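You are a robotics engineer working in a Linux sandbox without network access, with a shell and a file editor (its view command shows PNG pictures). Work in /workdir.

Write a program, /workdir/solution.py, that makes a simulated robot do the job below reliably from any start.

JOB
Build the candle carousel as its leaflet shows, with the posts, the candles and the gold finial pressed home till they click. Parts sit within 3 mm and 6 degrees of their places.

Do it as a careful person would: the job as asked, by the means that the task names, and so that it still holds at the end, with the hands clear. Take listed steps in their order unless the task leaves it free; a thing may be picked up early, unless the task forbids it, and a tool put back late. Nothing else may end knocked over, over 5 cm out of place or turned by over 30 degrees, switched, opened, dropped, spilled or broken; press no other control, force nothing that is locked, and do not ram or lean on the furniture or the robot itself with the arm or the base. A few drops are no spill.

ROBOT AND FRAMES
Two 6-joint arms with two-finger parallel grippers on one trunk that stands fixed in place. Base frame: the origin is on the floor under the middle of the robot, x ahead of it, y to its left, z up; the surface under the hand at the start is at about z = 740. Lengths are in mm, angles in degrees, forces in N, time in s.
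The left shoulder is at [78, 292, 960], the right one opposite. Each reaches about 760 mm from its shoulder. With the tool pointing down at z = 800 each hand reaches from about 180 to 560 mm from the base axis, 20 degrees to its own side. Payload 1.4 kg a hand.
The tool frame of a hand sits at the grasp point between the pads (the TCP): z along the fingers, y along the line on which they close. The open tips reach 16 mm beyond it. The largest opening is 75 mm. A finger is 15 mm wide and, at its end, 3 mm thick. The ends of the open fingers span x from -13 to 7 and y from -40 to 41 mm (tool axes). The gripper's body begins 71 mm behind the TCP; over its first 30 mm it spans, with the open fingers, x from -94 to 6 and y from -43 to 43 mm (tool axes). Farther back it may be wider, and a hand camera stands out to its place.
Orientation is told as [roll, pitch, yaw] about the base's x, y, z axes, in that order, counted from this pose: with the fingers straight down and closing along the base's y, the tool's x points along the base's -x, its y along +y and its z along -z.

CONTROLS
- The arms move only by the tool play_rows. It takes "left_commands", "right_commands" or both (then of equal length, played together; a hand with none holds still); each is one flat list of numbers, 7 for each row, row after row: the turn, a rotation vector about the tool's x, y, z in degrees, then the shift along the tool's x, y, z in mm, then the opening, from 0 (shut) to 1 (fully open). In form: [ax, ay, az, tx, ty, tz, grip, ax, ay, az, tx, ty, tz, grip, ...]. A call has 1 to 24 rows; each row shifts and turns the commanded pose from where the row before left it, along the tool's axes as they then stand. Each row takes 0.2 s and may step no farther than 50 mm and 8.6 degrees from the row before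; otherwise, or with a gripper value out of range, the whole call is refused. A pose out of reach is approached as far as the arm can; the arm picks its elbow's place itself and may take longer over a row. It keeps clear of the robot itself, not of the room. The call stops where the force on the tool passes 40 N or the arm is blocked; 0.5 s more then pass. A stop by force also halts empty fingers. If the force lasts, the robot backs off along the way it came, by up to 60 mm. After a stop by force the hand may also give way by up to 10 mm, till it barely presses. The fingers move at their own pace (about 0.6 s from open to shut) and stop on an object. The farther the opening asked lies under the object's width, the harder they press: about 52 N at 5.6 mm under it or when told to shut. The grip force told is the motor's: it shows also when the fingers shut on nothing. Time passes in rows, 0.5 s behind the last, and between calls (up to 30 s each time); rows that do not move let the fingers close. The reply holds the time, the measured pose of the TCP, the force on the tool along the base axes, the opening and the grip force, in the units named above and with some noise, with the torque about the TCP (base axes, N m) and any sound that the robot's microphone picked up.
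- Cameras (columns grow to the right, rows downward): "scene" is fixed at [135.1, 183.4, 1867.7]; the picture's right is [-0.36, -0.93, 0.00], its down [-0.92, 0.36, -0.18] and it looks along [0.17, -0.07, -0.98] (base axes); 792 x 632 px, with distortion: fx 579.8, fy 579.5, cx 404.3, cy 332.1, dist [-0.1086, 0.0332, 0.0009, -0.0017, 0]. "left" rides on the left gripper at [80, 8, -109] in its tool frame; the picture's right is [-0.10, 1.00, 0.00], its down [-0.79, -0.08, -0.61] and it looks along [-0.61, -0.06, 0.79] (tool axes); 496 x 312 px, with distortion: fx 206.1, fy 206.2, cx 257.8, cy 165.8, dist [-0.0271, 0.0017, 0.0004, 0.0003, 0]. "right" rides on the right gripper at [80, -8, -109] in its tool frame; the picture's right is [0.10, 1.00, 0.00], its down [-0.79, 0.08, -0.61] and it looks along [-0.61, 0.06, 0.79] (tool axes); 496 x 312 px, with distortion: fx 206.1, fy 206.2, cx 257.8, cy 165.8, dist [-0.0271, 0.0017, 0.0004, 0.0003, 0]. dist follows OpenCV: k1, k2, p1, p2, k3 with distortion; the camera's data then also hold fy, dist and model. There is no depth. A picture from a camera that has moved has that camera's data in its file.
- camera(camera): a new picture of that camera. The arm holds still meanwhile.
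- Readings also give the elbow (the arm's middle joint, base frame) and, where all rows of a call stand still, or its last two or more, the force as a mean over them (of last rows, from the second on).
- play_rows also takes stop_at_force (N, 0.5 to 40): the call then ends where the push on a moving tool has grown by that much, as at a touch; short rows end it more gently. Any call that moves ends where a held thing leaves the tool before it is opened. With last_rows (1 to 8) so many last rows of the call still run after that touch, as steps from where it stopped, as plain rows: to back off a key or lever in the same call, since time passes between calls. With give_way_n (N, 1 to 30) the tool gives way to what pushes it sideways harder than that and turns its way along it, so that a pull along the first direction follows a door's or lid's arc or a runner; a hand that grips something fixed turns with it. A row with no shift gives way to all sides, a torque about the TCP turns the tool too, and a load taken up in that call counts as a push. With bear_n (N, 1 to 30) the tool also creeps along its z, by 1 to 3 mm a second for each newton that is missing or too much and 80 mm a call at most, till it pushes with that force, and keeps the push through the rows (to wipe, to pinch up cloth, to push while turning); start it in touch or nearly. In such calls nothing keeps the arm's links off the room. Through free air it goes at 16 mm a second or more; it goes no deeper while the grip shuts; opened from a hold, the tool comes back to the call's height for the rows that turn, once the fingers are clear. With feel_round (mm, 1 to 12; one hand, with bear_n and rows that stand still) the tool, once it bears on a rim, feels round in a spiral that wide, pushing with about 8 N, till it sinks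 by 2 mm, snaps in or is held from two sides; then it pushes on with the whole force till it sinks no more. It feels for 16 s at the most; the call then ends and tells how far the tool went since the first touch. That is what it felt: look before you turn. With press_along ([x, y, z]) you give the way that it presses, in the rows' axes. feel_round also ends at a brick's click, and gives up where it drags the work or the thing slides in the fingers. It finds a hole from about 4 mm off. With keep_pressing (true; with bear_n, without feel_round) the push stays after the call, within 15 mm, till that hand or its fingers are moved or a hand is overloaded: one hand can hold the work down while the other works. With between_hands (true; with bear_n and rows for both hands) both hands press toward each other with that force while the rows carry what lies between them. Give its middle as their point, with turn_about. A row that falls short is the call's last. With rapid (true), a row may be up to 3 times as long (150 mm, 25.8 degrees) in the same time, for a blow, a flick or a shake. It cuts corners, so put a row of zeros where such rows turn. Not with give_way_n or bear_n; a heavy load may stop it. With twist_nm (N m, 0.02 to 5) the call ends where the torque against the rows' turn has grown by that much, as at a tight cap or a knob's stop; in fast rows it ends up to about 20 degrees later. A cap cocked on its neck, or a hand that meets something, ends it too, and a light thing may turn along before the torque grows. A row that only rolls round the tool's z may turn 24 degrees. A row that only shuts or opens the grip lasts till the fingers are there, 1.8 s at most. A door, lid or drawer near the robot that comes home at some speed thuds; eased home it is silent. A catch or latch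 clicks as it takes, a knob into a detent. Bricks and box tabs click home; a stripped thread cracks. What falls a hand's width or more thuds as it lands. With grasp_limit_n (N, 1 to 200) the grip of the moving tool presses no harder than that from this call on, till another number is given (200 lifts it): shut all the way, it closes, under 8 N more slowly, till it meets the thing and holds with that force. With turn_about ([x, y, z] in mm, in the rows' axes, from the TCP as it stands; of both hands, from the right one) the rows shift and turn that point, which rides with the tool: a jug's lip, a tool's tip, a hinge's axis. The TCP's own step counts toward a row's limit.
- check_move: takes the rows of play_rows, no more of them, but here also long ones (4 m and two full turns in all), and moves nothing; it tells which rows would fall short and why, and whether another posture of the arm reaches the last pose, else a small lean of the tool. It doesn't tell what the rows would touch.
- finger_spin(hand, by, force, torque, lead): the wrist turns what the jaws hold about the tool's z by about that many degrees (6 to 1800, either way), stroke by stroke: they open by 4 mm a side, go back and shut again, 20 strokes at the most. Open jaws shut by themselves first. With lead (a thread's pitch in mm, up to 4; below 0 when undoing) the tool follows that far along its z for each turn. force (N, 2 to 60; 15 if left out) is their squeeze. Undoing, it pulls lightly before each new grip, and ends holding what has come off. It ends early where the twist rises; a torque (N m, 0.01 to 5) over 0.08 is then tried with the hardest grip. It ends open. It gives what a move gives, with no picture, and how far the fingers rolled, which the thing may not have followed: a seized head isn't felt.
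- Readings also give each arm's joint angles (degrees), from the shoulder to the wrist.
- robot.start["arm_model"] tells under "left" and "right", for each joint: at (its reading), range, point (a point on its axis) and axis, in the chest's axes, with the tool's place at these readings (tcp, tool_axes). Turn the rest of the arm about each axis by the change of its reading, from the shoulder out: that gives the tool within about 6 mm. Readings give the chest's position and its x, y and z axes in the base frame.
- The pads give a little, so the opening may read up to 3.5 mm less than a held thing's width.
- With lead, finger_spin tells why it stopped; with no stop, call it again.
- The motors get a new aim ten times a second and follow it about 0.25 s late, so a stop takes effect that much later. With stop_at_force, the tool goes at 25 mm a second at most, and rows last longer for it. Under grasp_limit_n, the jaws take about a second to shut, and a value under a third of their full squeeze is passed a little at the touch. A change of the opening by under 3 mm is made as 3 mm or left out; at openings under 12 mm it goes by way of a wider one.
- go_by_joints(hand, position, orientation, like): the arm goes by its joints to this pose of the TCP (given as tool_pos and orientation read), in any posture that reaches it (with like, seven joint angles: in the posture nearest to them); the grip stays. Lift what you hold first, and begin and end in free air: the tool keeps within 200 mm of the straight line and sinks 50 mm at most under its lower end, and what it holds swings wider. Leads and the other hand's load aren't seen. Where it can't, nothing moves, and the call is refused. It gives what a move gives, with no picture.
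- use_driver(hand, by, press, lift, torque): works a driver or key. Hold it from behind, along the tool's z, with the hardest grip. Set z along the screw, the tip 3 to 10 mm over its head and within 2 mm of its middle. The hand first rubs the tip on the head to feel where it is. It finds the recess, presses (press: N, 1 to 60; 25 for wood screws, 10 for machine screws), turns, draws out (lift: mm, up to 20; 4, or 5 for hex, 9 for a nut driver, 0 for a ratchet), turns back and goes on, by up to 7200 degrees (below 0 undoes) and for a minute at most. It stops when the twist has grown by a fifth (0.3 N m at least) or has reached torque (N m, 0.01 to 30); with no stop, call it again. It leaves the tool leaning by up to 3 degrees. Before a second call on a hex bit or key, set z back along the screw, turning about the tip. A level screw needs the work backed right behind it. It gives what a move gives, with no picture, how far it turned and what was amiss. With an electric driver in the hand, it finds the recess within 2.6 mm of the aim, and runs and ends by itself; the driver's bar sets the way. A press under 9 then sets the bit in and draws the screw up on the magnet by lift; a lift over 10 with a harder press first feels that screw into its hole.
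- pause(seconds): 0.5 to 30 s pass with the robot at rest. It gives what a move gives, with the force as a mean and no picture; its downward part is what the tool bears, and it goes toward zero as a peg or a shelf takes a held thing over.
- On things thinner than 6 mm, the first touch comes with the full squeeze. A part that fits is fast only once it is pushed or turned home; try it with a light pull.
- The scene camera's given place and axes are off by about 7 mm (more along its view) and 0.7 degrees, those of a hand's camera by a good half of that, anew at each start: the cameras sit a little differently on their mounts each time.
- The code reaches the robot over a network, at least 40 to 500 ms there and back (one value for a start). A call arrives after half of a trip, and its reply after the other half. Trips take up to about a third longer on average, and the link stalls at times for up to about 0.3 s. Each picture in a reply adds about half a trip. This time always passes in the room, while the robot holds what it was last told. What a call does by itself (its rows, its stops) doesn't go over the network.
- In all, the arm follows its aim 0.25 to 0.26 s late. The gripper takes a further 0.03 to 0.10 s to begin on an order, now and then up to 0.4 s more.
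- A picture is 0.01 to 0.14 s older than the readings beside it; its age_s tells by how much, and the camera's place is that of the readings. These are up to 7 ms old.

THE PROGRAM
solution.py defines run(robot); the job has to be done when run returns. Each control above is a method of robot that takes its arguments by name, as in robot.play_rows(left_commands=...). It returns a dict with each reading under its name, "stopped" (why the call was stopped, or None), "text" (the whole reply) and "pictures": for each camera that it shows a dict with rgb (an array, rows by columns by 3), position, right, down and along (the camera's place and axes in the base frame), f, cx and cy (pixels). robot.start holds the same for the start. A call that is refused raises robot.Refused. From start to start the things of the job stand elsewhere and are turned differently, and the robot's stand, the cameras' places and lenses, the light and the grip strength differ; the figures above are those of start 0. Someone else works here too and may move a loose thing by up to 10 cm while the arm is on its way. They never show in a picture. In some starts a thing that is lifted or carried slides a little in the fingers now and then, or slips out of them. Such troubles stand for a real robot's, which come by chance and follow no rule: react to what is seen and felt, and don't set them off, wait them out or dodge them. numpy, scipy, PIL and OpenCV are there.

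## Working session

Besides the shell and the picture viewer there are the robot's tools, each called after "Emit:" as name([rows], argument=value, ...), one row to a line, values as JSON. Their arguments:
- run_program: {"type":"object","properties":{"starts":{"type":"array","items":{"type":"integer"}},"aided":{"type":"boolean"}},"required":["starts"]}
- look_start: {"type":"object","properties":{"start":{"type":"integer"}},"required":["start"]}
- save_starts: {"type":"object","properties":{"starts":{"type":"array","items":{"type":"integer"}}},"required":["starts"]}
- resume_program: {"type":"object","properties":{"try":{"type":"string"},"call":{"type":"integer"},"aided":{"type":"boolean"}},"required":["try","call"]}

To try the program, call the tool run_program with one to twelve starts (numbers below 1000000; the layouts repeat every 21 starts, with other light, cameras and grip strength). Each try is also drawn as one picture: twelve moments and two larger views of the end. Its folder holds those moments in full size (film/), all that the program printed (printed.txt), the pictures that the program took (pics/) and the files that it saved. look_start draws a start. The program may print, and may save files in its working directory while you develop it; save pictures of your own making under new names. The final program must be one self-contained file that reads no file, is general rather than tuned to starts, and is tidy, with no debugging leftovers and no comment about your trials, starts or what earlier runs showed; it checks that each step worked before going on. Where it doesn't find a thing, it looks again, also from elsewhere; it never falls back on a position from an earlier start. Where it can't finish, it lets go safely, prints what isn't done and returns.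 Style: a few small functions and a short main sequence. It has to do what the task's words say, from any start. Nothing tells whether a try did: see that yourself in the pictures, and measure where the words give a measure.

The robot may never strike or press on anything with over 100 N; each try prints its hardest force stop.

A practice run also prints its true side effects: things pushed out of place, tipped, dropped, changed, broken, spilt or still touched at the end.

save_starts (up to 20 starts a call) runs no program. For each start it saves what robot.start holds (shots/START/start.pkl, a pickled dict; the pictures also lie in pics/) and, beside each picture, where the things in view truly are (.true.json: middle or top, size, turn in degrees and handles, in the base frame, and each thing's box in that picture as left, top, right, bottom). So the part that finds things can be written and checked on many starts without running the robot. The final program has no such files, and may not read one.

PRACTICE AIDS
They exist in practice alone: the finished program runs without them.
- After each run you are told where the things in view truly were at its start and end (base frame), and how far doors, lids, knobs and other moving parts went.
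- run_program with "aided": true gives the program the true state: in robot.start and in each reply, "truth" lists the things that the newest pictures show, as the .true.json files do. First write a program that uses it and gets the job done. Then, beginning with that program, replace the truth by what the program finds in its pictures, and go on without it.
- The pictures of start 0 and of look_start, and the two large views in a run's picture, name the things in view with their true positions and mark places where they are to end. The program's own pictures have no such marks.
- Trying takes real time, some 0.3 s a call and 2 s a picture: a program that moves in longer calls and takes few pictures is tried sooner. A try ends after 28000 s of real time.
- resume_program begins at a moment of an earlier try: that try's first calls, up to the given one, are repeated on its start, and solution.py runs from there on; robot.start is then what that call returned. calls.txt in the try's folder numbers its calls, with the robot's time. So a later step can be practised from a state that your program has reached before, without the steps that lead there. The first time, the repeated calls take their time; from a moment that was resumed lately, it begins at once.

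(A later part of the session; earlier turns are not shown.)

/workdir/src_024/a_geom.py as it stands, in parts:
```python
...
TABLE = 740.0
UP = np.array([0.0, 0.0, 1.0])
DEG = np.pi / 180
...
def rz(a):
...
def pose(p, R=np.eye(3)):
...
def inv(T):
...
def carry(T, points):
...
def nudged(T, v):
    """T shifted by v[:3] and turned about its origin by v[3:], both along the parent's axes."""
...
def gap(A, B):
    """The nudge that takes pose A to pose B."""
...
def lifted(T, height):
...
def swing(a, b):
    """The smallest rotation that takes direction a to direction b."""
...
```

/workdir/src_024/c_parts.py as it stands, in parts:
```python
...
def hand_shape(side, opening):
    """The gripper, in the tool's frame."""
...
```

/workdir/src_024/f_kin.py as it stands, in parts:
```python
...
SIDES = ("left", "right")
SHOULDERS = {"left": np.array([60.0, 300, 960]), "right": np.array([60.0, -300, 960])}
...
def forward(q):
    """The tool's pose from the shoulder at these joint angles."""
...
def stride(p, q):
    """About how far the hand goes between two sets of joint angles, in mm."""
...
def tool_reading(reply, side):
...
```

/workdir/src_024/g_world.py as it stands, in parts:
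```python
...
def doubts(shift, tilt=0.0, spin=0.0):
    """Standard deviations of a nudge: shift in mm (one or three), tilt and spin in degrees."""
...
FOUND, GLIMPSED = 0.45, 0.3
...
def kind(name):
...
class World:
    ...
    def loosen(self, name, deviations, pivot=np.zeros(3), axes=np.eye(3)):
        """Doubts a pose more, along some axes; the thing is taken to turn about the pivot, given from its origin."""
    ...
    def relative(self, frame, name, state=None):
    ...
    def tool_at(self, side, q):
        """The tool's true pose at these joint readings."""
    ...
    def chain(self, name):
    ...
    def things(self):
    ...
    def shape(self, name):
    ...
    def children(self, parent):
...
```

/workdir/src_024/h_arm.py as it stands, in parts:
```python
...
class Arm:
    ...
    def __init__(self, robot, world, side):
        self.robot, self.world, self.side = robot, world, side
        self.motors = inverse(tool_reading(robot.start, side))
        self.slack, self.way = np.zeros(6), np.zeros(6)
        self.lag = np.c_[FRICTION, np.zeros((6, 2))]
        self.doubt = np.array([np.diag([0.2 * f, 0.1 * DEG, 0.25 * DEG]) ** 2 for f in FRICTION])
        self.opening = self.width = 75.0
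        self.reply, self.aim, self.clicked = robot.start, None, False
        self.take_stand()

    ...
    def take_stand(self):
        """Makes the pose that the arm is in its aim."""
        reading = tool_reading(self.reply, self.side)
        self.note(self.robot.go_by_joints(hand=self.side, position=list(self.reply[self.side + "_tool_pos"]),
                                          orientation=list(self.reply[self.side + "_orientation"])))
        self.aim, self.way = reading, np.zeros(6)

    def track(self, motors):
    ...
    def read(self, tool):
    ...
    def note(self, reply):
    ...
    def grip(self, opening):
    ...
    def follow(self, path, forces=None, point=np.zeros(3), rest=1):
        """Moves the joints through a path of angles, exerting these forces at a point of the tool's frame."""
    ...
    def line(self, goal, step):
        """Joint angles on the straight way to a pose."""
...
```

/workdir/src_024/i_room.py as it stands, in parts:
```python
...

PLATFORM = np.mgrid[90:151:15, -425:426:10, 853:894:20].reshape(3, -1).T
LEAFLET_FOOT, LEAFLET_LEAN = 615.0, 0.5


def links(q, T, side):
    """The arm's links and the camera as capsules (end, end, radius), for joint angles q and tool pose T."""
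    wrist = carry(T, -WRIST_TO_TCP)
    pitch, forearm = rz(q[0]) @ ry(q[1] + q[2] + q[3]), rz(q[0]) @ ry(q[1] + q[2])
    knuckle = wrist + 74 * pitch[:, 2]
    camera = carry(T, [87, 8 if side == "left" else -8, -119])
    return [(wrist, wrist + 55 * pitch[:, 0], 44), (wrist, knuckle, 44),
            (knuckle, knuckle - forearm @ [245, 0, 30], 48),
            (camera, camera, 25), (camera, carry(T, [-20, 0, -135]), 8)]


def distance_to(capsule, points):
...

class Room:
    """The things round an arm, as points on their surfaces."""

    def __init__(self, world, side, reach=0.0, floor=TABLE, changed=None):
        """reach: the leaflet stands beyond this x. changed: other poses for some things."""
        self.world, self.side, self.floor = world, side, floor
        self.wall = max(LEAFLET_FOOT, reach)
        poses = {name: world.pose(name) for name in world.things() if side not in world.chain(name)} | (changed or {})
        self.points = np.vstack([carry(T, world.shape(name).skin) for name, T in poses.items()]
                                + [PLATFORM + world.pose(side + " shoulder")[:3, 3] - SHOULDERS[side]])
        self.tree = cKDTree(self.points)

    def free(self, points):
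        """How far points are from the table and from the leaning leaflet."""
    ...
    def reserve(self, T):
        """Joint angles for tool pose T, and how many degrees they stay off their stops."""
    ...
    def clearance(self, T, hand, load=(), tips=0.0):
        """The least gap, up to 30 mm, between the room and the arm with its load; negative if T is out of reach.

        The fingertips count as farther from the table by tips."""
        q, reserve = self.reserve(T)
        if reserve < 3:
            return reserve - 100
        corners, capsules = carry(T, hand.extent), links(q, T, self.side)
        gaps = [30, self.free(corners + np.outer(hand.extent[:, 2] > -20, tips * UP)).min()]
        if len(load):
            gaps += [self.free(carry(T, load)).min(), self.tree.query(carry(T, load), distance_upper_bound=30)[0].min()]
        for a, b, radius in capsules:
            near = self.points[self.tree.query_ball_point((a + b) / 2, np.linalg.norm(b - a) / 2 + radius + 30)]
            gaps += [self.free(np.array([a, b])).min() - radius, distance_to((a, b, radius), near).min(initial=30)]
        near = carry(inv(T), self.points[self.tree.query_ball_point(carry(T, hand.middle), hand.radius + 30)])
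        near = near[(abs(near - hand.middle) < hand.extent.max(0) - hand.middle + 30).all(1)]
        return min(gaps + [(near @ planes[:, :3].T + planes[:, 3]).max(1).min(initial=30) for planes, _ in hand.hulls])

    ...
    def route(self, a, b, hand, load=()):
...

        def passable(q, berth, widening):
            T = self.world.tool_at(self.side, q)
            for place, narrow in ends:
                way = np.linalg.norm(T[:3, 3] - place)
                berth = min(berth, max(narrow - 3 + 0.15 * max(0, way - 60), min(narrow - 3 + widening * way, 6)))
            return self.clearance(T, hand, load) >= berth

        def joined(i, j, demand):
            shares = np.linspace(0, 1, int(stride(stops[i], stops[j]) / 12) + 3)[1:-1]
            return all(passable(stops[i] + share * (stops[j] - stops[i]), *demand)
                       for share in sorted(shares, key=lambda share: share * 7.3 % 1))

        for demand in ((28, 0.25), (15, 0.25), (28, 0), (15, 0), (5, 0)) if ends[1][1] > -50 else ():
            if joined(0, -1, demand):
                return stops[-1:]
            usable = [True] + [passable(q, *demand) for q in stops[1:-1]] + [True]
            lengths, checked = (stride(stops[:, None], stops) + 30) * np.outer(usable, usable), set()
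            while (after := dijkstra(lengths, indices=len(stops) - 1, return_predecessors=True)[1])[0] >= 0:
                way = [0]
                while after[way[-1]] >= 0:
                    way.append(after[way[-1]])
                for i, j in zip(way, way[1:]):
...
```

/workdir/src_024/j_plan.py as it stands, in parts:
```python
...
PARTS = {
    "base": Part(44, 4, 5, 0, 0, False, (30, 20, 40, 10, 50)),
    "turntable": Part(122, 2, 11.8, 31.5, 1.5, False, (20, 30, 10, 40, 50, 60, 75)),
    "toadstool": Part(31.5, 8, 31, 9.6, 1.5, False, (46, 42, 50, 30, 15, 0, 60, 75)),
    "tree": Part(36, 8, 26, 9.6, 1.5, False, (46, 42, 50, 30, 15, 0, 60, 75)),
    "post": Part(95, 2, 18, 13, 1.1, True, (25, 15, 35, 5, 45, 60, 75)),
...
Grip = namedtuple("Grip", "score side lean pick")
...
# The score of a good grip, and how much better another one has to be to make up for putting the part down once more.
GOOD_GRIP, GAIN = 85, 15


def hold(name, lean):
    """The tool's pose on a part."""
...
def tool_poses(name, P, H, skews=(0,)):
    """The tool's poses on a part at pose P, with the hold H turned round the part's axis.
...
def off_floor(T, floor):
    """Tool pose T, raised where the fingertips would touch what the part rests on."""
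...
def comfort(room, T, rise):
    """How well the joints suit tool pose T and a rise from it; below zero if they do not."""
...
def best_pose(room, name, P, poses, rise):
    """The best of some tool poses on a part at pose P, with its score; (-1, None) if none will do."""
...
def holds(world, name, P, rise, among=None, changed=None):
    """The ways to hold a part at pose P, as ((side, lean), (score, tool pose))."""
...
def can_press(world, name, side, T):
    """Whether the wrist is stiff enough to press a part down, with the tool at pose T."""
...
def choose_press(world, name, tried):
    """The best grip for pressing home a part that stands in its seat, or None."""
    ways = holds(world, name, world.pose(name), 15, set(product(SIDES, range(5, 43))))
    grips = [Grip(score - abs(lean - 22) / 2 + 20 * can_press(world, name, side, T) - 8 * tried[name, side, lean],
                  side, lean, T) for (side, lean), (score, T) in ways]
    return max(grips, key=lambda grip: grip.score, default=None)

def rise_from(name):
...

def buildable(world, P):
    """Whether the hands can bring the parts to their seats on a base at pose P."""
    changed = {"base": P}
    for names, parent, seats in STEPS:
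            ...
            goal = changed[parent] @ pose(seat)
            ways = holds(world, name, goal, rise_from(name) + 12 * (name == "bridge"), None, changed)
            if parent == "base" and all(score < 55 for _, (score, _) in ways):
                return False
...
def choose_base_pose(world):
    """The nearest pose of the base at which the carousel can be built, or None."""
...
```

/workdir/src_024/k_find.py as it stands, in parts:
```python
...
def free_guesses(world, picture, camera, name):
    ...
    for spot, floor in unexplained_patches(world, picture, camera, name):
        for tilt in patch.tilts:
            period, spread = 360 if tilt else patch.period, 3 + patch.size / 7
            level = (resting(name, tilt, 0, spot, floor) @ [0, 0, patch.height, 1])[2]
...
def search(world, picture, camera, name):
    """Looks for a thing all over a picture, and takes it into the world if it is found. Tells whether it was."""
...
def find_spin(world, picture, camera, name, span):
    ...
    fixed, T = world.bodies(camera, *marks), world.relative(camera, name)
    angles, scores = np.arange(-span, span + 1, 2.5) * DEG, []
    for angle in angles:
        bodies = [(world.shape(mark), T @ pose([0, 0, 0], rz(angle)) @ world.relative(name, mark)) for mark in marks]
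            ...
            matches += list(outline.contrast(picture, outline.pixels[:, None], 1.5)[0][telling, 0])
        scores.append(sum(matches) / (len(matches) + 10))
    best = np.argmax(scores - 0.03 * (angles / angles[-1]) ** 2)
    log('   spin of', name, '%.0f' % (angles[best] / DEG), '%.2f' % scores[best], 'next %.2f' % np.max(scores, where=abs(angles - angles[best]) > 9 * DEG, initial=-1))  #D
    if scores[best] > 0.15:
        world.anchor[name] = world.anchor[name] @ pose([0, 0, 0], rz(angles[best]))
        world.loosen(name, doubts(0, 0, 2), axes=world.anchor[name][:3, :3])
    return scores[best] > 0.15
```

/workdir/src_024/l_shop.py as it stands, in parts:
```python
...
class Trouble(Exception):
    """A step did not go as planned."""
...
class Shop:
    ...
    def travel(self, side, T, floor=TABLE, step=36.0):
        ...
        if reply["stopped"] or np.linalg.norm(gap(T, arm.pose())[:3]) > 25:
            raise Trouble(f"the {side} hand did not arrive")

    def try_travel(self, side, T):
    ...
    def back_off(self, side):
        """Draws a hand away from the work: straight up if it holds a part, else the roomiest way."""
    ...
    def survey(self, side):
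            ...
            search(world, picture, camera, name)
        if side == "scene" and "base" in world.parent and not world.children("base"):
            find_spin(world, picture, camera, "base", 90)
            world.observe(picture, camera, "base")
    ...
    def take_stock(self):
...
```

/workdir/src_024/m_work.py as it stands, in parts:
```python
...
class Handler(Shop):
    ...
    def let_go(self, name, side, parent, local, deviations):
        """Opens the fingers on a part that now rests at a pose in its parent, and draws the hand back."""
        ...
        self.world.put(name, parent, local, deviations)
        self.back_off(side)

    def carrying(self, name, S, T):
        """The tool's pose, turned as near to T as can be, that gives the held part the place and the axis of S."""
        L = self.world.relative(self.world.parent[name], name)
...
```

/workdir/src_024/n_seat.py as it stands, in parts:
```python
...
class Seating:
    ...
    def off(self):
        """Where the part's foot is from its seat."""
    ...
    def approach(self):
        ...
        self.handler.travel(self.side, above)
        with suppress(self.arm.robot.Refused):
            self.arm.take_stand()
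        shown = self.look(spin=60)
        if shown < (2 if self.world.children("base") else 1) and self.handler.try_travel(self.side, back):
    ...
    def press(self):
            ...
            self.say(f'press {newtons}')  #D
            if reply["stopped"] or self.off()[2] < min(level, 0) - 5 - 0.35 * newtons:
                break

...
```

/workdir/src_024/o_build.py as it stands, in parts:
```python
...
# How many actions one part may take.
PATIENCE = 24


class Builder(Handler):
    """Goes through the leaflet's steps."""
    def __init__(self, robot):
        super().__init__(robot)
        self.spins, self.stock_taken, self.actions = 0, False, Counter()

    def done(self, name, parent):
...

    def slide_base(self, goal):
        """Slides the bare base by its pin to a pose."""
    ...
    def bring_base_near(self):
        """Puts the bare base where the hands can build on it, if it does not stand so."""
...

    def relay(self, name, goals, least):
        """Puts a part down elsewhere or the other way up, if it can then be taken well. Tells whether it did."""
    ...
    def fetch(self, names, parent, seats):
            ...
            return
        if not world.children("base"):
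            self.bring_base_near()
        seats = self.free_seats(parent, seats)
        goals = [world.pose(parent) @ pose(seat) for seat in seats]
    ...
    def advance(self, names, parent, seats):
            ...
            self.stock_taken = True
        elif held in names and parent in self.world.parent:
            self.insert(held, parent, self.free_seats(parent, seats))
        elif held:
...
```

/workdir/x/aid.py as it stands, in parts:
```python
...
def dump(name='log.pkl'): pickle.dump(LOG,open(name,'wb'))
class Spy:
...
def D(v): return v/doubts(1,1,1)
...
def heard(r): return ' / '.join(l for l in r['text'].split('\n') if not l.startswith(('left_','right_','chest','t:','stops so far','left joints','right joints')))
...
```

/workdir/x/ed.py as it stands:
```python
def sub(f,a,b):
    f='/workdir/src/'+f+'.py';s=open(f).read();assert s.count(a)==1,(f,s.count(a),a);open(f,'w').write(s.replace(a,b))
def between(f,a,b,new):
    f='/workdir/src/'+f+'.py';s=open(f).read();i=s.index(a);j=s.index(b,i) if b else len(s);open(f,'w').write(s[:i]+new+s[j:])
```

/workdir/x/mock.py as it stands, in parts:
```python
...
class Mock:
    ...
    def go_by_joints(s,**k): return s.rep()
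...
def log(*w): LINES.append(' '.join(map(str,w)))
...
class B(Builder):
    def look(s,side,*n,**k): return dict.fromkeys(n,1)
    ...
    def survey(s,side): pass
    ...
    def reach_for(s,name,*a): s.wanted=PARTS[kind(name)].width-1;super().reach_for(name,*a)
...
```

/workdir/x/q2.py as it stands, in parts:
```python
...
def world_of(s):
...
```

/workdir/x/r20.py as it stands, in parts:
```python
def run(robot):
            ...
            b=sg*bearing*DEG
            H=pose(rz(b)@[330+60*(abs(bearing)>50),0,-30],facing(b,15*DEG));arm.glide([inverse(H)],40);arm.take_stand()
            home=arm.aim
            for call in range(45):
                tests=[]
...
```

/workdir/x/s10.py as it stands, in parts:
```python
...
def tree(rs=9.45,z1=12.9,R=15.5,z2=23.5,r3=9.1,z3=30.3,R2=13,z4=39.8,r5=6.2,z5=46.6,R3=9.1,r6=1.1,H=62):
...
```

```bash
cd /workdir && python3 - <<'E'
exec(open('x/ed.py').read())
sub('i_room','''PLATFORM = np.mgrid[90:151:15, -425:426:10, 853:894:20].reshape(3, -1).T
LEAFLET_FOOT, LEAFLET_LEAN = 615.0, 0.5
''','''LEAFLET_FOOT, LEAFLET_LEAN = 615.0, 0.5
# The corners of the shelf that bears the arms, and balls round the hand that the robot keeps off its own body.
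SHELF = np.array([[-200, -429, 793], [158, 429, 848]])
BALLS = np.array([(-26, 0, -3, 48), (-49, 0, -51, 77), (-44, 0, -166, 48), (87, 0, -119, 20)])
''')
sub('i_room','''class Room:
''','''def off_body(points, side):
    """How far points are from the robot's shelf and from the foot of one arm."""
    beyond = np.maximum(SHELF[0] - points, points - SHELF[1])
    shelf = np.linalg.norm(np.maximum(beyond, 0), axis=1) + np.minimum(beyond.max(1), 0)
    return np.minimum(shelf, distance_to((SHOULDERS[side] - 110 * UP, SHOULDERS[side] + 20 * UP, 49), points))


class Room:
''')
sub('i_room','''        self.points = np.vstack([carry(T, world.shape(name).skin) for name, T in poses.items()]
                                + [PLATFORM + world.pose(side + " shoulder")[:3, 3] - SHOULDERS[side]])
''','''        self.points = np.vstack([SHELF] + [carry(T, world.shape(name).skin) for name, T in poses.items()])
''')
sub('i_room','''        gaps = [30, self.free(corners + np.outer(hand.extent[:, 2] > -20, tips * UP)).min()]
        if len(load):
            gaps += [self.free(carry(T, load)).min(), self.tree.query(carry(T, load), distance_upper_bound=30)[0].min()]
''','''        gaps = [30, self.free(corners + np.outer(hand.extent[:, 2] > -20, tips * UP)).min(),
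                (off_body(carry(forward(q), BALLS[:, :3]) + SHOULDERS[self.side], self.side) - BALLS[:, 3]).min()]
        if len(load):
            load = carry(T, load)
            gaps += [self.free(load).min(), off_body(load, self.side).min(),
                     self.tree.query(load, distance_upper_bound=30)[0].min()]
''')
between('i_room','''        def passable(q, berth, widening):''','''        def joined''','''        def passable(q, berth, wide):
            T = self.world.tool_at(self.side, q)
            for place, narrow in ends:
                way = np.linalg.norm(T[:3, 3] - place)
                berth = min(berth, narrow - 3 + max(0.15 * max(0, way - 60), min(0.25 * way, max(0, wide - narrow + 3))))
            return self.clearance(T, hand, load) >= berth

''')
sub('i_room','''        for demand in ((28, 0.25), (15, 0.25), (28, 0), (15, 0), (5, 0)) if ends[1][1] > -50 else ():
''','''        demands = [(28, 20), (15, 15)] * bool(stride(stops[0], stops[-1]) > 150) + DEMANDS
        for demand in demands if ends[1][1] > -50 else ():
''')
sub('i_room','''

def links(q, T, side):''','''# For a way, in order of choice: the berth it gives to things, and how wide it has to get soon after a narrow end.
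DEMANDS = [(28, 6), (15, 6), (28, -99), (15, -99), (5, -99)]


def links(q, T, side):''')
sub('j_plan','''def buildable(world, P):
    """Whether the hands can bring the parts to their seats on a base at pose P."""
''','''def buildable(world, P):
    """Whether the hands can bring the parts to their seats on a base at pose P, and press them home."""
''')
sub('j_plan','''            ways = holds(world, name, goal, rise_from(name) + 12 * (name == "bridge"), None, changed)
''','''            among = PRESSING if PARTS[kind(name)].clicks else None
            ways = holds(world, name, goal, rise_from(name) + 12 * (name == "bridge"), among, changed)
''')
sub('j_plan','''    ways = holds(world, name, world.pose(name), 15, set(product(SIDES, range(5, 43))))
''','''    ways = holds(world, name, world.pose(name), 15, PRESSING)
''')
sub('j_plan','''GOOD_GRIP, GAIN = 85, 15
''','''GOOD_GRIP, GAIN = 85, 15
# The hands and leans that can press a part down.
PRESSING = set(product(SIDES, range(5, 43)))
''')
E
cat > x/q6.py <<'E'
exec(open('/workdir/x/q2.py').read().split("if __name__")[0])
for s in map(int,sys.argv[1:]):
    W=world_of(s);P=W.pose('base');print(s,P[:2,3].round(),'%.0f'%(np.arctan2(P[1,0],P[0,0])/DEG))
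    others=cKDTree(np.vstack([carry(W.pose(n),W.shape(n).skin)[:,:2] for n in W.things() if 'base' not in W.chain(n)]))
    for x in range(0,-81,-20):
        print('  %4d'%x,' '.join(('B' if buildable(W,nudged(P,np.array([x,y,0,0,0,0.]))) else '.')+'%3d'%min(others.query(P[:2,3]+[x,y])[0],199) for y in range(60,-81,-20)),flush=True)
E
(python3 x/q6.py 7 8 15 16 > /tmp/a.txt &) ; python3 x/q6.py 17 19 20 1 > /tmp/b.txt; sleep 10; cat /tmp/a.txt /tmp/b.txt
```

```text
7 [483.  99.] -96
     0 .103 .122 .142 .154 B149 B129 B110 B 91
   -20 .100 .120 .130 B134 B142 B135 B117 B 99
   -40 .100 B108 B110 B115 B124 B125 B108 B 92
   -60 B 91 B 88 B 91 B 97 B107 B118 B 99 B 81
   -80 B 71 B 68 B 71 B 79 B 91 B105 B 93 B 74
8 [499. 221.] -82
     0 . 91 .110 .130 .143 .140 B121 B101 B 82
   -20 . 98 .116 .130 .123 B120 B120 B101 B 81
   -40 .106 .121 .111 .104 B100 B100 B103 B 86
   -60 .117 .104 . 93 B 85 B 80 B 80 B 83 B 83
   -80 .104 . 89 . 76 B 66 B 61 B 60 B 64 B 73
15 [530.  78.] -101
     0 .133 .152 .171 .163 .143 .123 .103 . 83
   -20 .128 .148 .167 .166 .146 B127 B107 . 89
   -40 .125 .145 .153 B158 B152 B133 B115 B 98
   -60 .125 B129 B134 B138 B143 B142 B125 B110
   -80 B105 B110 B114 B119 B123 B128 B132 B124
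16 [540.  27.] 96
     0 . 89 .107 .127 .146 .156 .136 .116 . 96
   -20 B 83 .102 .122 .142 .159 .139 .119 . 99
   -40 B 80 B100 B120 B140 B150 B133 B116 .101
   -60 B 80 B100 B120 B140 B142 B124 B106 B 88
   -80 B 83 B102 B122 B142 B137 B117 B 98 B 79
17 [560. -60.] 89
     0 . 89 .109 .128 .148 .147 .137 .117 . 97
   -20 . 86 .106 .126 .129 .127 .128 .117 . 97
   -40 . 86 .106 .113 .109 .107 .108 .112 . 97
   -60 . 90 B 97 B 93 B 89 . 87 B 88 . 93 . 88
   -80 B 81 B 77 B 74 B 70 B 67 B 69 B 74 B 69
19 [453. 197.] -88
     0 . 89 .109 .128 .143 .147 B130 B112 B 95
   -20 . 96 .114 .120 .123 B128 B136 B123 B109
   -40 .105 .101 .101 .104 B110 B119 B130 B124
   -60 . 86 . 81 . 81 B 84 B 92 B102 B115 B129
   -80 . 67 . 61 . 61 B 65 B 74 B 86 B101 B116
20 [462. 160.] -100
     0 .123 .143 .163 .161 .154 B134 B114 B 94
   -20 .126 .146 .148 .142 B137 B131 B117 B 97
   -40 .131 .134 .129 B123 B117 B112 B106 B103
   -60 .120 .115 B109 B104 B 98 B 93 B 87 B 83
   -80 .101 B 96 B 90 B 85 B 79 B 74 B 68 B 63
1 [507. 104.] -86
     0 .123 .142 B162 B179 B160 B140 .120 .101
   -20 .127 B146 B166 B177 B164 B144 B125 B106
   -40 B127 B141 B156 B157 B153 B148 B130 B111
   -60 B113 B127 B142 B138 B133 B129 B124 B116
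   -80 B 99 B115 B123 B118 B114 B109 B105 B100
```

```bash
cd /workdir && python3 - <<'E'
exec(open('x/ed.py').read())
sub('j_plan','''    ways = holds(world, name, world.pose(name), 15, PRESSING)
''','''    ways = holds(world, name, world.pose(name), 15, set(product(SIDES, range(5, 63))))
''')
sub('j_plan','''# The hands and leans that can press a part down.
PRESSING = set(product(SIDES, range(5, 43)))
''','')
sub('j_plan','''PRESSING if PARTS''','''set(product(SIDES, range(5, 43))) if PARTS''')
sub('j_plan','''Grip(score - abs(lean - 22) / 2 + 20''','''Grip(score - abs(lean - 22) / 2 - 20 * (lean > 45) + 20''')
sub('j_plan''','''    grips = [Grip(score - abs(lean - 22) / 2 - 20 * (lean > 45) + 20 * can_press(world, name, side, T) - 8 * tried[name, side, lean],
                  side, lean, T) for (side, lean), (score, T) in ways]
''','''    grips = [Grip(score - abs(lean - 22) / 2 - 20 * (lean > 45) + 20 * can_press(world, name, side, T)
                  - 8 * tried[name, side, lean], side, lean, T) for (side, lean), (score, T) in ways]
''')
sub('k_find','''        for tilt in patch.tilts:
            period, spread''','''        for tilt in {*patch.tilts, 0} if name in world.handled else patch.tilts:
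            period, spread''')
sub('k_find','''    angles, scores = np.arange(-span, span + 1, 2.5) * DEG, []
''','''    angles, tallies = np.arange(-span, span + 1, 2.5) * DEG, []
''')
sub('k_find','''        scores.append(sum(matches) / (len(matches) + 10))
    best = np.argmax(scores - 0.03 * (angles / angles[-1]) ** 2)
''','''        tallies.append((sum(matches) / (len(matches) + 10), len(matches) + 10))
    scores, counts = np.transpose(tallies)
    best = np.argmax((scores - scores.max() / 2) * counts / counts.max() - 0.03 * (angles / angles[-1]) ** 2)
''')
sub('k_find','''        world.loosen(name, doubts(0, 0, 2), axes=world.anchor[name][:3, :3])
''','''        world.loosen(name, doubts(0, 0, 2), axes=world.anchor[name][:3, :3])
        for other in set(world.children(name)) - set(marks):
            world.anchor[other] = pose([0, 0, 0], rz(-angles[best])) @ world.anchor[other]
''')
sub('l_shop','''        if side == "scene" and "base" in world.parent and not world.children("base"):
''','''        if side == "scene" and "base" in world.parent and set(world.children("base")) <= {"turntable"}:
''')
sub('l_shop','''            raise Trouble(f"the {side} hand did not arrive")
''','''            arm.take_stand()
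            raise Trouble(f"the {side} hand did not arrive")
''')
sub('h_arm','''        """Makes the pose that the arm is in its aim."""
        reading = tool_reading(self.reply, self.side)
        self.note(self.robot.go_by_joints(hand=self.side, position=list(self.reply[self.side + "_tool_pos"]),
                                          orientation=list(self.reply[self.side + "_orientation"])))
        self.aim, self.way = reading, np.zeros(6)
''','''        """Makes the pose that the arm is in its aim, unless the robot refuses that."""
        reading = tool_reading(self.reply, self.side)
        with suppress(self.robot.Refused):
            self.note(self.robot.go_by_joints(hand=self.side, position=list(self.reply[self.side + "_tool_pos"]),
                                              orientation=list(self.reply[self.side + "_orientation"])))
            self.aim, self.way = reading, np.zeros(6)
        if self.reply["stopped"]:
            self.aim = tool_reading(self.reply, self.side)
''')
sub('h_arm','''        self.reply, self.aim, self.clicked = robot.start, None, False
''','''        self.reply, self.aim, self.clicked = robot.start, tool_reading(robot.start, side), False
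''')
sub('n_seat','''        with suppress(self.arm.robot.Refused):
            self.arm.take_stand()
''','''        self.arm.take_stand()
''')
sub('n_seat','''            if reply["stopped"] or self.off()[2] < min(level, 0) - 5 - 0.35 * newtons:
''','''            if reply["stopped"] or self.off()[2] < min(level, 0) - 5 - 0.35 * newtons or np.hypot(*self.off()[:2]) > 16:
''')
sub('o_build','''                self.back_off(side)
                self.survey(side)
''','''                self.back_off(side)
                arm.take_stand()
                self.survey(side)
''')
between('o_build','''    def slide_base(self, goal):''','''    def relay(''','''    def move_base(self, goal):
        """Carries the bare base by its pin to a pose, just clear of the table."""
        world, options, P = self.world, [], self.world.pose("base")
        log('move base', D(gap(P, goal)))  #D
        self.base_moves += 1
        for side, lean in product(SIDES, PARTS["base"].leans):
            room = Room(world, side)
            poses = [T for T in tool_poses("base", P, hold("base", lean)) if comfort(room, goal @ inv(P) @ T, 25) > 25]
            options.append((*best_pose(room, "base", P, poses, 25), side))
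        score, T, side = max(options, key=lambda option: option[0])
        if score < 0:
            raise Trouble("no hand can reach the base")
        arm = self.arms[side]
        self.reach_for("base", side, T)
        arm.grip(0)
        L = world.relative(side, "base")
        for stop, weight in ((lifted(P, 9), BASE_WEIGHT), (lifted(goal, 7), BASE_WEIGHT), (lifted(goal, -2), 0)):
            path = arm.line(stop @ inv(L), 6)
            arm.follow(path, [weight * UP] * len(path))
            log('   carried', D(gap(stop, arm.pose() @ L)), arm.reply[side + '_contact_force'], arm.width, heard(arm.reply))  #D
        now = arm.pose() @ L
        flat = pose(np.r_[now[:2, 3], TABLE], swing(now[:3, 2], UP) @ now[:3, :3])
        self.let_go("base", side, None, flat, doubts([5, 5, 0.3], 0.1, 6))
        if self.look(side, "base", spins={"base": 55}).get("base", 0) < FOUND:
            raise Trouble("the base does not show where it was put")

    def base_goal(self):
        """Where the bare base has to go for the hands to build on it; None if it stays."""
        if self.base_moves >= 5 or self.world.children("base") or buildable(self.world, self.world.pose("base")):
            return None
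        return choose_base_pose(self.world)

''')
sub('o_build','''        if not world.children("base"):
            self.bring_base_near()
''','''        if (goal := self.base_goal()) is not None:
            return self.move_base(goal)
''')
sub('o_build','''        elif held in names and parent in self.world.parent:
''','''        elif held in names and parent in self.world.parent and self.base_goal() is None:
''')
sub('o_build','''        self.spins, self.stock_taken, self.actions = 0, False, Counter()
''','''        self.spins, self.base_moves, self.stock_taken, self.actions = 0, 0, False, Counter()
''')
sub('o_build','''PATIENCE = 24
''','''PATIENCE = 24
BASE_WEIGHT = 4.5
''')
E
grep -h "press [0-9]" runs/02[2-4]*/log.txt | python3 -c "
import sys,re,numpy as np
v=[]
for l in sys.stdin:
    m=re.search(r'press (\d+) \[([^\]]+)\]',l);o=[float(x) for x in m[2].split()];v.append((int(m[1]),np.hypot(*o[:2]),'snap' in l))
v=np.array(v)
for n in (8,15,22,28,34,40,45,50):
    k=v[v[:,0]==n];print(n,len(k),int(k[:,2].sum()),np.percentile(k[:,1],[50,90,99,100]).round(1) if len(k) else '', 'max at snap',k[k[:,2]>0,1].max(initial=0).round(1))
"
cat > x/r21.py <<'E'
def run(robot):
    spy=Spy(robot);spy.Refused=robot.Refused
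    b=Builder(spy);b.take_stock()
    for _ in range(4):
        b.survey('scene')
        g=b.base_goal()
        if g is None: break
        try: b.move_base(g)
        except Trouble as e: log('TROUBLE',e)
    else: log('STILL')
    P=b.world.pose('base');print(P[:3,3],np.arctan2(P[1,0],P[0,0])/DEG,buildable(b.world,P));dump()
E
python3 mk.py x/r21.py; (python3 x/mock.py 0 1 2 3 4 5 6 7 8 9 10 > /tmp/a.txt &) ; python3 x/mock.py 11 12 13 14 15 16 17 18 19 20 > /tmp/b.txt; sleep 40; cat /tmp/a.txt /tmp/b.txt | cut -c1-330
```

```text
8 243 2 [1.  2.  2.9 6.5] max at snap 1.6
15 241 44 [1.8 3.3 4.3 7.9] max at snap 4.4
22 196 157 [2.6 4.7 6.2 8.3] max at snap 7.0
28 31 24 [ 2.8  7.2 10.5 11. ] max at snap 8.6
34 5 1 [ 8.4 11.9 12.5 12.6] max at snap 11.0
40 4 0 [ 7.  25.1 31.4 32.1] max at snap 0.0
45 1 0 [50.8 50.8 50.8 50.8] max at snap 0.0
50 1 0 [62.3 62.3 62.3 62.3] max at snap 0.0
no hand can take the bridge to its seat
no hand can take the bridge to its seat
no hand can take the bridge to its seat
no hand can take the bridge to its seat
no hand can take the bridge to its seat
no hand can take the bridge to its seat
no hand can take the bridge to its seat
no hand can take the bridge to its seat
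no hand can take the bridge to its seat
no hand can take the bridge to its seat
no hand can take the bridge to its seat
no hand can take the bridge to its seat
0 40s cpu 484s sim OPEN spin -114.78688132958642 l 12|TROUBLE no hand can take the bridge to its seat|TROUBLE no hand can take the bridge to its seat|TROUBLE no hand can take the bridge to its seat|TROUBLE no hand can take the bridge to its seat|TROUBLE no hand can take the bridge to its seat|TROUBLE no hand can take the bridge 
1 43s cpu 587s sim ok finial 102 l 84|finial regrip l 25
2 39s cpu 533s sim ok finial 106 l 70|finial regrip l 25
3 43s cpu 613s sim ok spin -151.68722304936327 r 16|finial 106 l 70|finial regrip l 25
4 51s cpu 633s sim ok spin 155.20871634324283 l 15|finial None|relay (np.float64(94.05557082540824), 'l', -84) [329.85  10.15 749.27] [-0.7  0.7  0.1]|finial 104 r 62|finial regrip r 35
no hand can take the bridge to its seat
no hand can take the bridge to its seat
no hand can take the bridge to its seat
no hand can take the bridge to its seat
no hand can take the bridge to its seat
no hand can take the bridge to its seat
no hand can take the bridge to its seat
no hand can take the bridge to its seat
no hand can take the bridge to its seat
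no hand can take the bridge to its seat
no hand can take the bridge to its seat
no hand can take the bridge to its seat
5 43s cpu 445s sim OPEN TROUBLE no hand can take the bridge to its seat|TROUBLE no hand can take the bridge to its seat|TROUBLE no hand can take the bridge to its seat|TROUBLE no hand can take the bridge to its seat|TROUBLE no hand can take the bridge to its seat|TROUBLE no hand can take the bridge to its seat|TROUBLE no hand ca
6 37s cpu 548s sim ok spin 120.16650445445742 r 13|finial 102 r 84|finial regrip r 25
7 50s cpu 639s sim ok move base [  0. -20.   0.   0.   0.   0.]|spin -64.14026071969384 l 7|finial None|relay (np.float64(100.50158914247814), 'l', 115) [360.   -26.08 749.27] [-0.   -0.99  0.1 ]|finial 105 l 84|finial regrip l 25
8 45s cpu 564s sim ok move base [ 0.  0.  0.  0.  0. 22.]|spin 147.79855454442983 l 16|relay (np.float64(105.40943325740318), 'l', 15) [340.  80. 740.] [0. 0. 1.]|finial 103 l 56|finial regrip l 25
9 39s cpu 578s sim ok finial 103 l 56|finial regrip r 25
10 54s cpu 594s sim ok spin 123.97735746628038 l 13|finial 68 l 84|finial regrip l 25
11 48s cpu 591s sim ok spin 151.43514519851536 l 16|finial 100 l 62|finial regrip l 25
12 53s cpu 644s sim ok spin -107.59978574127153 l 12|finial 66 l 45|relay (np.float64(95.08484888549953), 'l', 100) [390.15 -10.15 749.27] [ 0.7 -0.7  0.1]|finial 103 r 62|finial regrip l 25
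13 53s cpu 630s sim ok spin 127.32472708231292 l 14|finial 106 l 84|finial regrip l 35
14 44s cpu 575s sim ok spin -98.78991093719857 l 11|finial 106 l 62|finial regrip l 25
15 51s cpu 644s sim ok move base [-20.   0.   0.   0.   0. -22.]|spin -105.9697398735023 l 12|finial 103 l 70|finial regrip l 25
16 48s cpu 575s sim ok move base [-40.   0.   0.   0.   0. -22.]|spin -129.3809386650017 l 14|finial 91 l 84|finial regrip l 35
17 50s cpu 618s sim ok move base [-20.  20.   0.   0.   0. -45.]|spin -126.55707049508719 r 13|finial 105 l 56|finial regrip r 35
18 37s cpu 582s sim ok finial 106 l 56|finial regrip l 25
no hand can take the bridge to its seat
no hand can take the bridge to its seat
no hand can take the bridge to its seat
no hand can take the bridge to its seat
no hand can take the bridge to its seat
no hand can take the bridge to its seat
no hand can take the bridge to its seat
no hand can take the bridge to its seat
no hand can take the bridge to its seat
no hand can take the bridge to its seat
no hand can take the bridge to its seat
no hand can take the bridge to its seat
19 43s cpu 455s sim OPEN move base [ 0.  0.  0.  0.  0. 22.]|TROUBLE no hand can take the bridge to its seat|TROUBLE no hand can take the bridge to its seat|TROUBLE no hand can take the bridge to its seat|TROUBLE no hand can take the bridge to its seat|TROUBLE no hand can take the bridge to its seat|TROUBLE no hand can take the 
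20 45s cpu 612s sim ok move base [-20. -20.   0.   0.   0.   0.]|spin -79.96392121716954 l 9|finial 106 r 70|finial regrip l 25
```

```bash
cd /workdir
cat > x/q7.py <<'E'
exec(open('/workdir/x/q2.py').read().split("if __name__")[0])
np.set_printoptions(precision=0,suppress=True,linewidth=170)
for s in map(int,sys.argv[1:]):
    W=world_of(s);name='bridge';P=W.pose(name);print(s,P[:2,3].round(),'%.0f'%(np.arctan2(P[1,0],P[0,0])/DEG))
    for side in SIDES:
        room=Room(W,side,P[0,3]+35,changed={name:P})
        for lean in PARTS[name].leans:
            for T in tool_poses(name,P,hold(name,lean)):
                T=off_floor(T,740)
                if comfort(room,T,64)>0:
                    g=[]
                    for X in (T,lifted(T,35),lifted(T,64)):
                        q=room.reserve(X)[0];g.append(off_body(carry(forward(q),BALLS[:,:3])+SHOULDERS[side],side)-BALLS[:,3])
                    print('  ',side,lean,room.reserve(T)[0]/DEG,*g)
E
python3 x/q7.py 0 5 19
```

```text
0 [224. 244.] -84
   left 25 [ -8.   1.  72. -78. -24. -75.] [ 19. -11.  58.  30.] [18. -8. 65. 36.] [18.  5. 66. 53.]
   left 35 [  3.   4.  72. -78. -35. -87.] [ 18. -12.  49.  29.] [17. -9. 60. 29.] [18.  5. 61. 37.]
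   left 15 [-18.   2.  69. -77. -14. -65.] [ 20. -10.  62.  33.] [18. -8. 75. 49.] [19.  4. 77. 71.]
   left 0 [-31.   9.  63. -71.  -0. -53.] [22. -8. 61. 47.] [18. -7. 90. 71.] [ 19.   0. 100.  89.]
   left 0 [ -5.   3.  71. -73.  -0. 101.] [ 17. -18.  56.  63.] [ 13. -17.  63.  83.] [ 14.  -9.  64. 105.]
   left 42 [ 11.   9.  71. -75. -42. -96.] [ 17. -13.  40.  28.] [ 17. -10.  61.  28.] [18.  4. 61. 30.]
   left -15 [-40.  21.  53. -63.  10. -43.] [25. -7. 52. 61.] [19. -6. 78. 88.] [ 19.  -4. 103.  90.]
   left -15 [ 11.   9.  72. -78. -15.  84.] [ 20. -20.  39.  69.] [ 13. -19.  61.  95.] [ 13. -16.  61. 119.]
   left 46 [  15.   13.   70.  -73.  -45. -102.] [ 17. -14.  35.  29.] [ 17. -10.  62.  28.] [17.  4. 62. 28.]
   right 25 [ 72.  67. -39. -51.  11.  22.] [ 15. -15.  62.  58.] [ 14. -12.  91.  62.] [ 15.   2. 117.  74.]
   right 35 [ 70.  58. -17. -72.  15.  21.] [ 15. -13.  57.  59.] [ 15. -10.  85.  60.] [ 15.   4. 111.  64.]
   right 42 [ 69.  54.  -7. -86.  18.  20.] [ 15. -12.  52.  60.] [15. -9. 79. 60.] [ 15.   5. 103.  61.]
   right 46 [ 69.  53.  -1. -94.  20.  19.] [ 15. -12.  49.  60.] [15. -8. 74. 60.] [16.  5. 99. 60.]
5 [227.  41.] -84
   left 25 [-54.  19.  50. -90. -13. -27.] [22. -8. 59. 33.] [21. -5. 89. 38.] [ 21.   8. 115.  55.]
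   left 35 [ -51.   17.   59. -106.  -19.  -28.] [21. -9. 51. 32.] [20. -6. 80. 32.] [ 21.   8. 106.  39.]
   left 15 [-57.  24.  40. -77.  -7. -26.] [23. -7. 64. 36.] [21. -5. 94. 52.] [ 22.   6. 120.  73.]
   left 0 [-60.  33.  24. -57.  -1. -24.] [25. -5. 63. 49.] [21. -4. 92. 73.] [ 22.   3. 117.  97.]
   left 42 [ -48.   18.   65. -118.  -24.  -28.] [ 20. -10.  42.  31.] [20. -7. 71. 31.] [21.  7. 97. 33.]
   left -15 [-63.  46.   7. -38.   5. -20.] [28. -4. 54. 64.] [22. -3. 80. 90.] [ 22.  -1. 104. 115.]
   left 46 [ -46.   19.   68. -126.  -27.  -28.] [ 20. -11.  37.  32.] [20. -7. 65. 31.] [20.  6. 91. 31.]
   right 25 [ 61.  30.  31. -82.  15.  32.] [ 18. -12.  64.  61.] [17. -9. 93. 65.] [ 18.   4. 118.  77.]
   right 35 [ 58.  28.  40. -96.  21.  32.] [ 18. -10.  60.  62.] [18. -7. 87. 63.] [ 18.   7. 112.  67.]
   right 15 [ 64.  35.  20. -68.   9.  31.] [ 19. -13.  65.  60.] [ 17. -11.  94.  72.] [ 17.   1. 120.  89.]
   right 0 [ 67.  45.   2. -47.   1.  29.] [ 20. -15.  57.  65.] [ 16. -14.  87.  86.] [ 17.  -6. 113. 107.]
   right 42 [  56.   27.   46. -108.   26.   32.] [18. -9. 55. 63.] [18. -6. 81. 63.] [ 18.   8. 105.  64.]
   right -15 [ 70.  59. -20. -26.  -6.  26.] [ 23. -17.  41.  72.] [ 16. -16.  70.  96.] [ 16. -13.  96. 120.]
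   right 46 [  54.   28.   49. -114.   29.   31.] [18. -9. 51. 63.] [18. -5. 76. 63.] [ 19.   8. 100.  63.]
19 [225.  70.] 81
   left 25 [-49.  17.  53. -86. -19. -47.] [ 15. -15.  64.  66.] [ 14. -11.  93.  70.] [ 15.   2. 118.  81.]
   left 35 [-43.  16.  59. -96. -29. -50.] [ 16. -12.  60.  68.] [15. -9. 88. 68.] [ 15.   5. 113.  73.]
   left 15 [-54.  20.  45. -76. -11. -44.] [ 16. -17.  64.  65.] [ 14. -15.  93.  75.] [ 14.  -2. 119.  92.]
   left 0 [-60.  28.  33. -61.  -1. -39.] [ 17. -20.  55.  68.] [ 13. -19.  85.  87.] [ 13. -10. 112. 109.]
   left 42 [ -39.   17.   63. -103.  -36.  -52.] [ 16. -11.  56.  68.] [15. -7. 82. 69.] [ 16.   6. 106.  70.]
   left -15 [-65.  39.  19. -46.   8. -34.] [ 20. -22.  37.  72.] [ 12. -21.  67.  97.] [ 13. -18.  93. 121.]
   left 46 [ -37.   18.   65. -108.  -40.  -52.] [ 16. -10.  54.  69.] [16. -7. 78. 69.] [ 16.   7. 102.  69.]
   right 25 [ 65.  33.  26. -83.   8.  15.] [21. -9. 57. 24.] [20. -6. 88. 30.] [ 20.   7. 114.  49.]
   right 35 [  63.   30.   37. -101.   11.   14.] [ 20. -11.  47.  22.] [19. -7. 78. 23.] [ 20.   6. 104.  31.]
   right 15 [ 66.  39.  13. -66.   5.  14.] [22. -7. 63. 28.] [20. -5. 93. 45.] [ 21.   6. 119.  68.]
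   right 0 [ 67.  51.  -9. -42.   1.  14.] [25. -4. 63. 44.] [21. -4. 92. 69.] [ 21.   3. 117.  94.]
   right 42 [  62.   29.   44. -114.   13.   14.] [ 19. -12.  38.  21.] [19. -9. 68. 22.] [19.  5. 94. 23.]
   right 46 [  61.   30.   48. -122.   14.   13.] [ 19. -13.  32.  22.] [ 18. -10.  61.  21.] [19.  4. 88. 21.]
```

```bash
cd /workdir && cat > x/t22.py <<'E'
exec(open('/workdir/x/dev.py').read())
import re,pickle
from scipy.optimize import minimize
np.set_printoptions(precision=0,suppress=True,linewidth=170)
def data(r):
    rows=[]
    for side,home,tests,txt in pickle.load(open(f'/workdir/runs/{r}/checks.pkl','rb')):
        if 'REFUSED' in txt: continue
        m=re.search(r'fall short: row ([\d, ]+)',txt);bad={int(v) for v in m[1].split(',') if v.strip()} if m else set()
        rows+=[(side,q,2*k+1 in bad,r) for k,q in enumerate(tests) if 2*k not in bad]
    return rows
rows=data('025_start3')+data('025_start11');bad=np.array([r[2] for r in rows])
def prep(rows): return np.array([pose(SHOULDERS[s])@forward(q) for s,q,*_ in rows]),np.array([1 if r[0]=='left' else -1 for r in rows])
def clear(v,T,sg):
    X,Z0,Z1,Y,R,ZT=v[:6];B=v[6:].reshape(-1,4);B=np.r_[B,B*[1,-1,1,1]]
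    g=np.einsum('nij,kj->nki',T[:,:3,:3],B[:,:3])+T[:,None,:3,3]
    d=np.stack([g[...,0]-X,np.abs(g[...,1])-Y,np.maximum(Z0-g[...,2],g[...,2]-Z1)],-1)
    slab=np.linalg.norm(np.maximum(d,0),axis=-1)+np.minimum(d.max(-1),0)
    col=np.linalg.norm(np.stack([g[...,0]-60,g[...,1]-300*sg[:,None],g[...,2]-np.clip(g[...,2],850,ZT)],-1),axis=-1)-R
    c=np.minimum(slab,col)-B[:,3];return np.minimum(*np.split(c,2,1))
A=prep(rows)
def loss(v,s=3):
    c=-1.5*np.logaddexp.reduce(-clear(v,*A)/1.5,1)+1;return np.logaddexp(0,np.where(bad,c,-c)/s).mean()+2e-6*np.sum((v-v0)**2)/100
v0=np.array([158,793,848,429,49,980, 0,21,5,20, -15,30,-45,30, -80,35,-75,25, -5,35,-80,25, -44,0,-166,48, 87,0,-119,20.])
r=minimize(loss,v0,method='BFGS',options=dict(eps=.2,maxiter=200));print(r.x[:6],'\n',r.x[6:].reshape(-1,4),r.fun);C=clear(r.x,*A);c=C.min(1)
for lo in range(-15,25,5):
    m=(c>=lo)&(c<lo+5);print(lo,m.sum(),bad[m].sum(),[f'{bad[m&(C.argmin(1)==k)].sum()}/{(m&(C.argmin(1)==k)).sum()}' for k in range(C.shape[1])])
for run in ('025_start3','025_start11'):
  for side in SIDES:
    m=np.array([x[0]==side and x[3]==run for x in rows]);print(run,side,'best threshold',min(np.arange(-10,10.),key=lambda t:((c[m]<t)!=bad[m]).sum()),'errors',min(((c[m]<t)!=bad[m]).sum() for t in range(-10,10)))
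real=[('left',[50,28,56,-70,-23,62]),('right',[57,25,38,-90,-36,-56]),('left',[47,21,56,-66,-20,60]),('left',[-49,13,54,-85,-21,-46]),('left',[43,15,54,-59,-17,53]),('left',[40,12,55,-60,-14,57]),
('left',[-67,33,7,-36,12,-66]),('left',[-8,28,42,-53,-4,20]),('left',[-28,1,67,-105,19,21]),('right',[-25,-7,56,-74,24,40]),('right',[73,47,-11,-82,0,-5]),('right',[68,24,27,-95,3,2]),
('left',[-8,1,72,-78,-24,-75]),('right',[72,67,-39,-51,11,22]),('left',[-54,19,50,-90,-13,-27]),('right',[61,30,31,-82,15,32]),('right',[65,33,26,-83,8,15])]
print(clear(r.x,*prep([(s,np.array(q)*DEG) for s,q in real])).min(1))
E
python3 x/t22.py
```

```text
[154. 786. 855. 422.  47. 980.] 
 [[  -3.   40.    3.   19.]
 [ -14.   42.  -52.   35.]
 [ -82.   40.  -68.   33.]
 [ -10.   41.  -80.   25.]
 [ -39.   -1. -164.   48.]
 [  85.   -4. -124.   21.]] 0.06887851526217595
-15 130 129 ['30/30', '44/44', '6/6', '4/4', '1/1', '44/45']
-10 117 108 ['26/26', '30/30', '8/8', '3/4', '1/1', '40/48']
-5 158 103 ['28/36', '26/37', '3/4', '1/2', '0/1', '45/78']
0 193 45 ['7/46', '8/43', '1/4', '3/7', '1/2', '25/91']
5 200 10 ['0/42', '1/37', '0/3', '0/7', '0/1', '9/110']
10 210 3 ['0/64', '0/29', '0/4', '0/4', '0/0', '3/109']
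15 215 1 ['0/52', '0/50', '0/8', '0/5', '0/1', '1/99']
20 209 0 ['0/39', '0/44', '0/5', '0/4', '0/0', '0/117']
025_start3 left best threshold -1.0 errors 25
025_start3 right best threshold -2.0 errors 30
025_start11 left best threshold 0.0 errors 29
025_start11 right best threshold -1.0 errors 28
[-18.   2.  -8. -10.   2.   7.   8.  45.   6.  36.   6.  10. -13.  -9.  -9.  -5. -13.]
```

```bash
cd /workdir && grep -n "skin" -B1 -A12 src/b_shape.py | sed -n 1,60p; cat > x/t23.py <<'E'
exec(open('/workdir/x/t22.py').read().split("def clear")[0])
def cloud(side,o):
    h=hand_shape(side,o);return h.extent if EXT else h.skin
def clear(v,T,sg,o):
    X,Z0,Z1,Y,R,ZT,m=v[:7];B=v[7:].reshape(-1,4);out=[]
    P=np.array([cloud('left' if s>0 else 'right',oo) for s,oo in zip(sg,o)]) if len(set(o))>1 else np.where(sg[:,None,None]>0,cloud('left',o[0]),cloud('right',o[0]))
    for pts,r in ((P,m),(B[None,:,:3]*np.c_[np.ones(len(sg)),sg,np.ones(len(sg))][:,None],B[:,3])):
        g=np.einsum('nij,nkj->nki',T[:,:3,:3],pts)+T[:,None,:3,3]
        d=np.stack([g[...,0]-X,np.abs(g[...,1])-Y,np.maximum(Z0-g[...,2],g[...,2]-Z1)],-1)
        slab=np.linalg.norm(np.maximum(d,0),axis=-1)+np.minimum(d.max(-1),0)
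        col=np.linalg.norm(np.stack([g[...,0]-60,g[...,1]-300*sg[:,None],g[...,2]-np.clip(g[...,2],850,ZT)],-1),axis=-1)-R
        out.append((np.minimum(slab,col)-r).min(1))
    return np.array(out).T
EXT=True;A=prep(rows);print(len(hand_shape('left',75).extent),len(hand_shape('left',75).skin))
real=[('left',[50,28,56,-70,-23,62],42),('right',[57,25,38,-90,-36,-56],42),('left',[47,21,56,-66,-20,60],42),('left',[-49,13,54,-85,-21,-46],48),('left',[43,15,54,-59,-17,53],42),('left',[40,12,55,-60,-14,57],42),
('left',[-67,33,7,-36,12,-66],42),('left',[-8,28,42,-53,-4,20],42),('left',[-28,1,67,-105,19,21],42),('right',[-25,-7,56,-74,24,40],42),('right',[73,47,-11,-82,0,-5],42),('right',[68,24,27,-95,3,2],42),
('left',[-8,1,72,-78,-24,-75],48),('right',[72,67,-39,-51,11,22],48),('left',[-54,19,50,-90,-13,-27],48),('right',[61,30,31,-82,15,32],48),('right',[65,33,26,-83,8,15],48)]
for o in (75,42):
    def loss(v,s=3):
        c=clear(v,*A,[o]*len(bad)).min(1);return np.logaddexp(0,np.where(bad,c,-c)/s).mean()+2e-6*np.sum((v-v0)**2)/100
    v0=np.array([154,786,855,422,47,980,14, -44,0,-166,48, 87,8,-119,21.])
    r=minimize(loss,v0,method='BFGS',options=dict(eps=.2,maxiter=25));print(o,r.x,r.fun);C=clear(r.x,*A,[o]*len(bad));c=C.min(1)
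    for lo in range(-10,20,5):
        m=(c>=lo)&(c<lo+5);print(lo,m.sum(),bad[m].sum(),[f'{bad[m&(C.argmin(1)==k)].sum()}/{(m&(C.argmin(1)==k)).sum()}' for k in range(C.shape[1])])
    print(clear(r.x,*prep([(s,np.array(q)*DEG) for s,q,_ in real]),[x[2] for x in real]).min(1),flush=True)
E
timeout 550 python3 x/t23.py
```

```text
34-    @cached_property
35:    def skin(self):
36-        """Points that cover the surface, a few mm apart."""
37-        points = [np.c_[np.array(around(int(1.5 * r) + 1, r)) + (x, y), np.full(int(1.5 * r) + 1, z)]
38-                  for x, y, r0, z0, r1, z1, _ in self.cones
39-                  for r, z in np.linspace((r0, z0), (r1, z1), int(np.hypot(r1 - r0, z1 - z0) / 5) + 2)]
40-        for a, b, c in self.rims[:, :9].reshape(-1, 3, 3):
41-            for share in np.linspace(0, 1, int(np.linalg.norm(c - (a + b) / 2) / 5) + 2):
42-                points.append(c + share * (np.linspace(a, b, int(np.linalg.norm(b - a) / 5) + 2) - c))
43-        points = np.vstack(points)
44-        return points[np.unique((points / 4).round(), axis=0, return_index=True)[1]]
45-
46-    def cast(self, eye, rays):
47-        """For unit rays from the eye: distance to the first surface, its paint and its normal."""
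90 794
75 [ 153.  786.  852.  423.   47.  980.   10.  -44.    0. -166.   48.   87.    7. -123.   22.] 0.06786337001368206
-10 142 135 ['92/93', '43/49']
-5 169 136 ['74/94', '62/75']
0 180 43 ['18/95', '25/85']
5 216 11 ['5/101', '6/115']
10 200 5 ['1/100', '4/100']
15 206 0 ['0/106', '0/100']
[11.  1. 15. 12. 26. 31. 22. 44.  6. 38. 14. 18.  4.  6.  7. 11.  3.]
42 [ 156.  786.  852.  423.   47.  980.   15.  -44.    0. -166.   48.   86.    7. -122.   21.] 0.09935480385478129
-10 138 116 ['72/88', '44/50']
-5 170 119 ['59/94', '60/76']
0 233 75 ['58/136', '17/97']
5 188 17 ['10/90', '7/98']
10 177 6 ['3/90', '3/87']
15 203 1 ['1/104', '0/99']
[ 6. -1. 10.  4. 17. 22. 16. 43.  4. 37. 12. 16. -5. -2. -1.  3. -6.]
```

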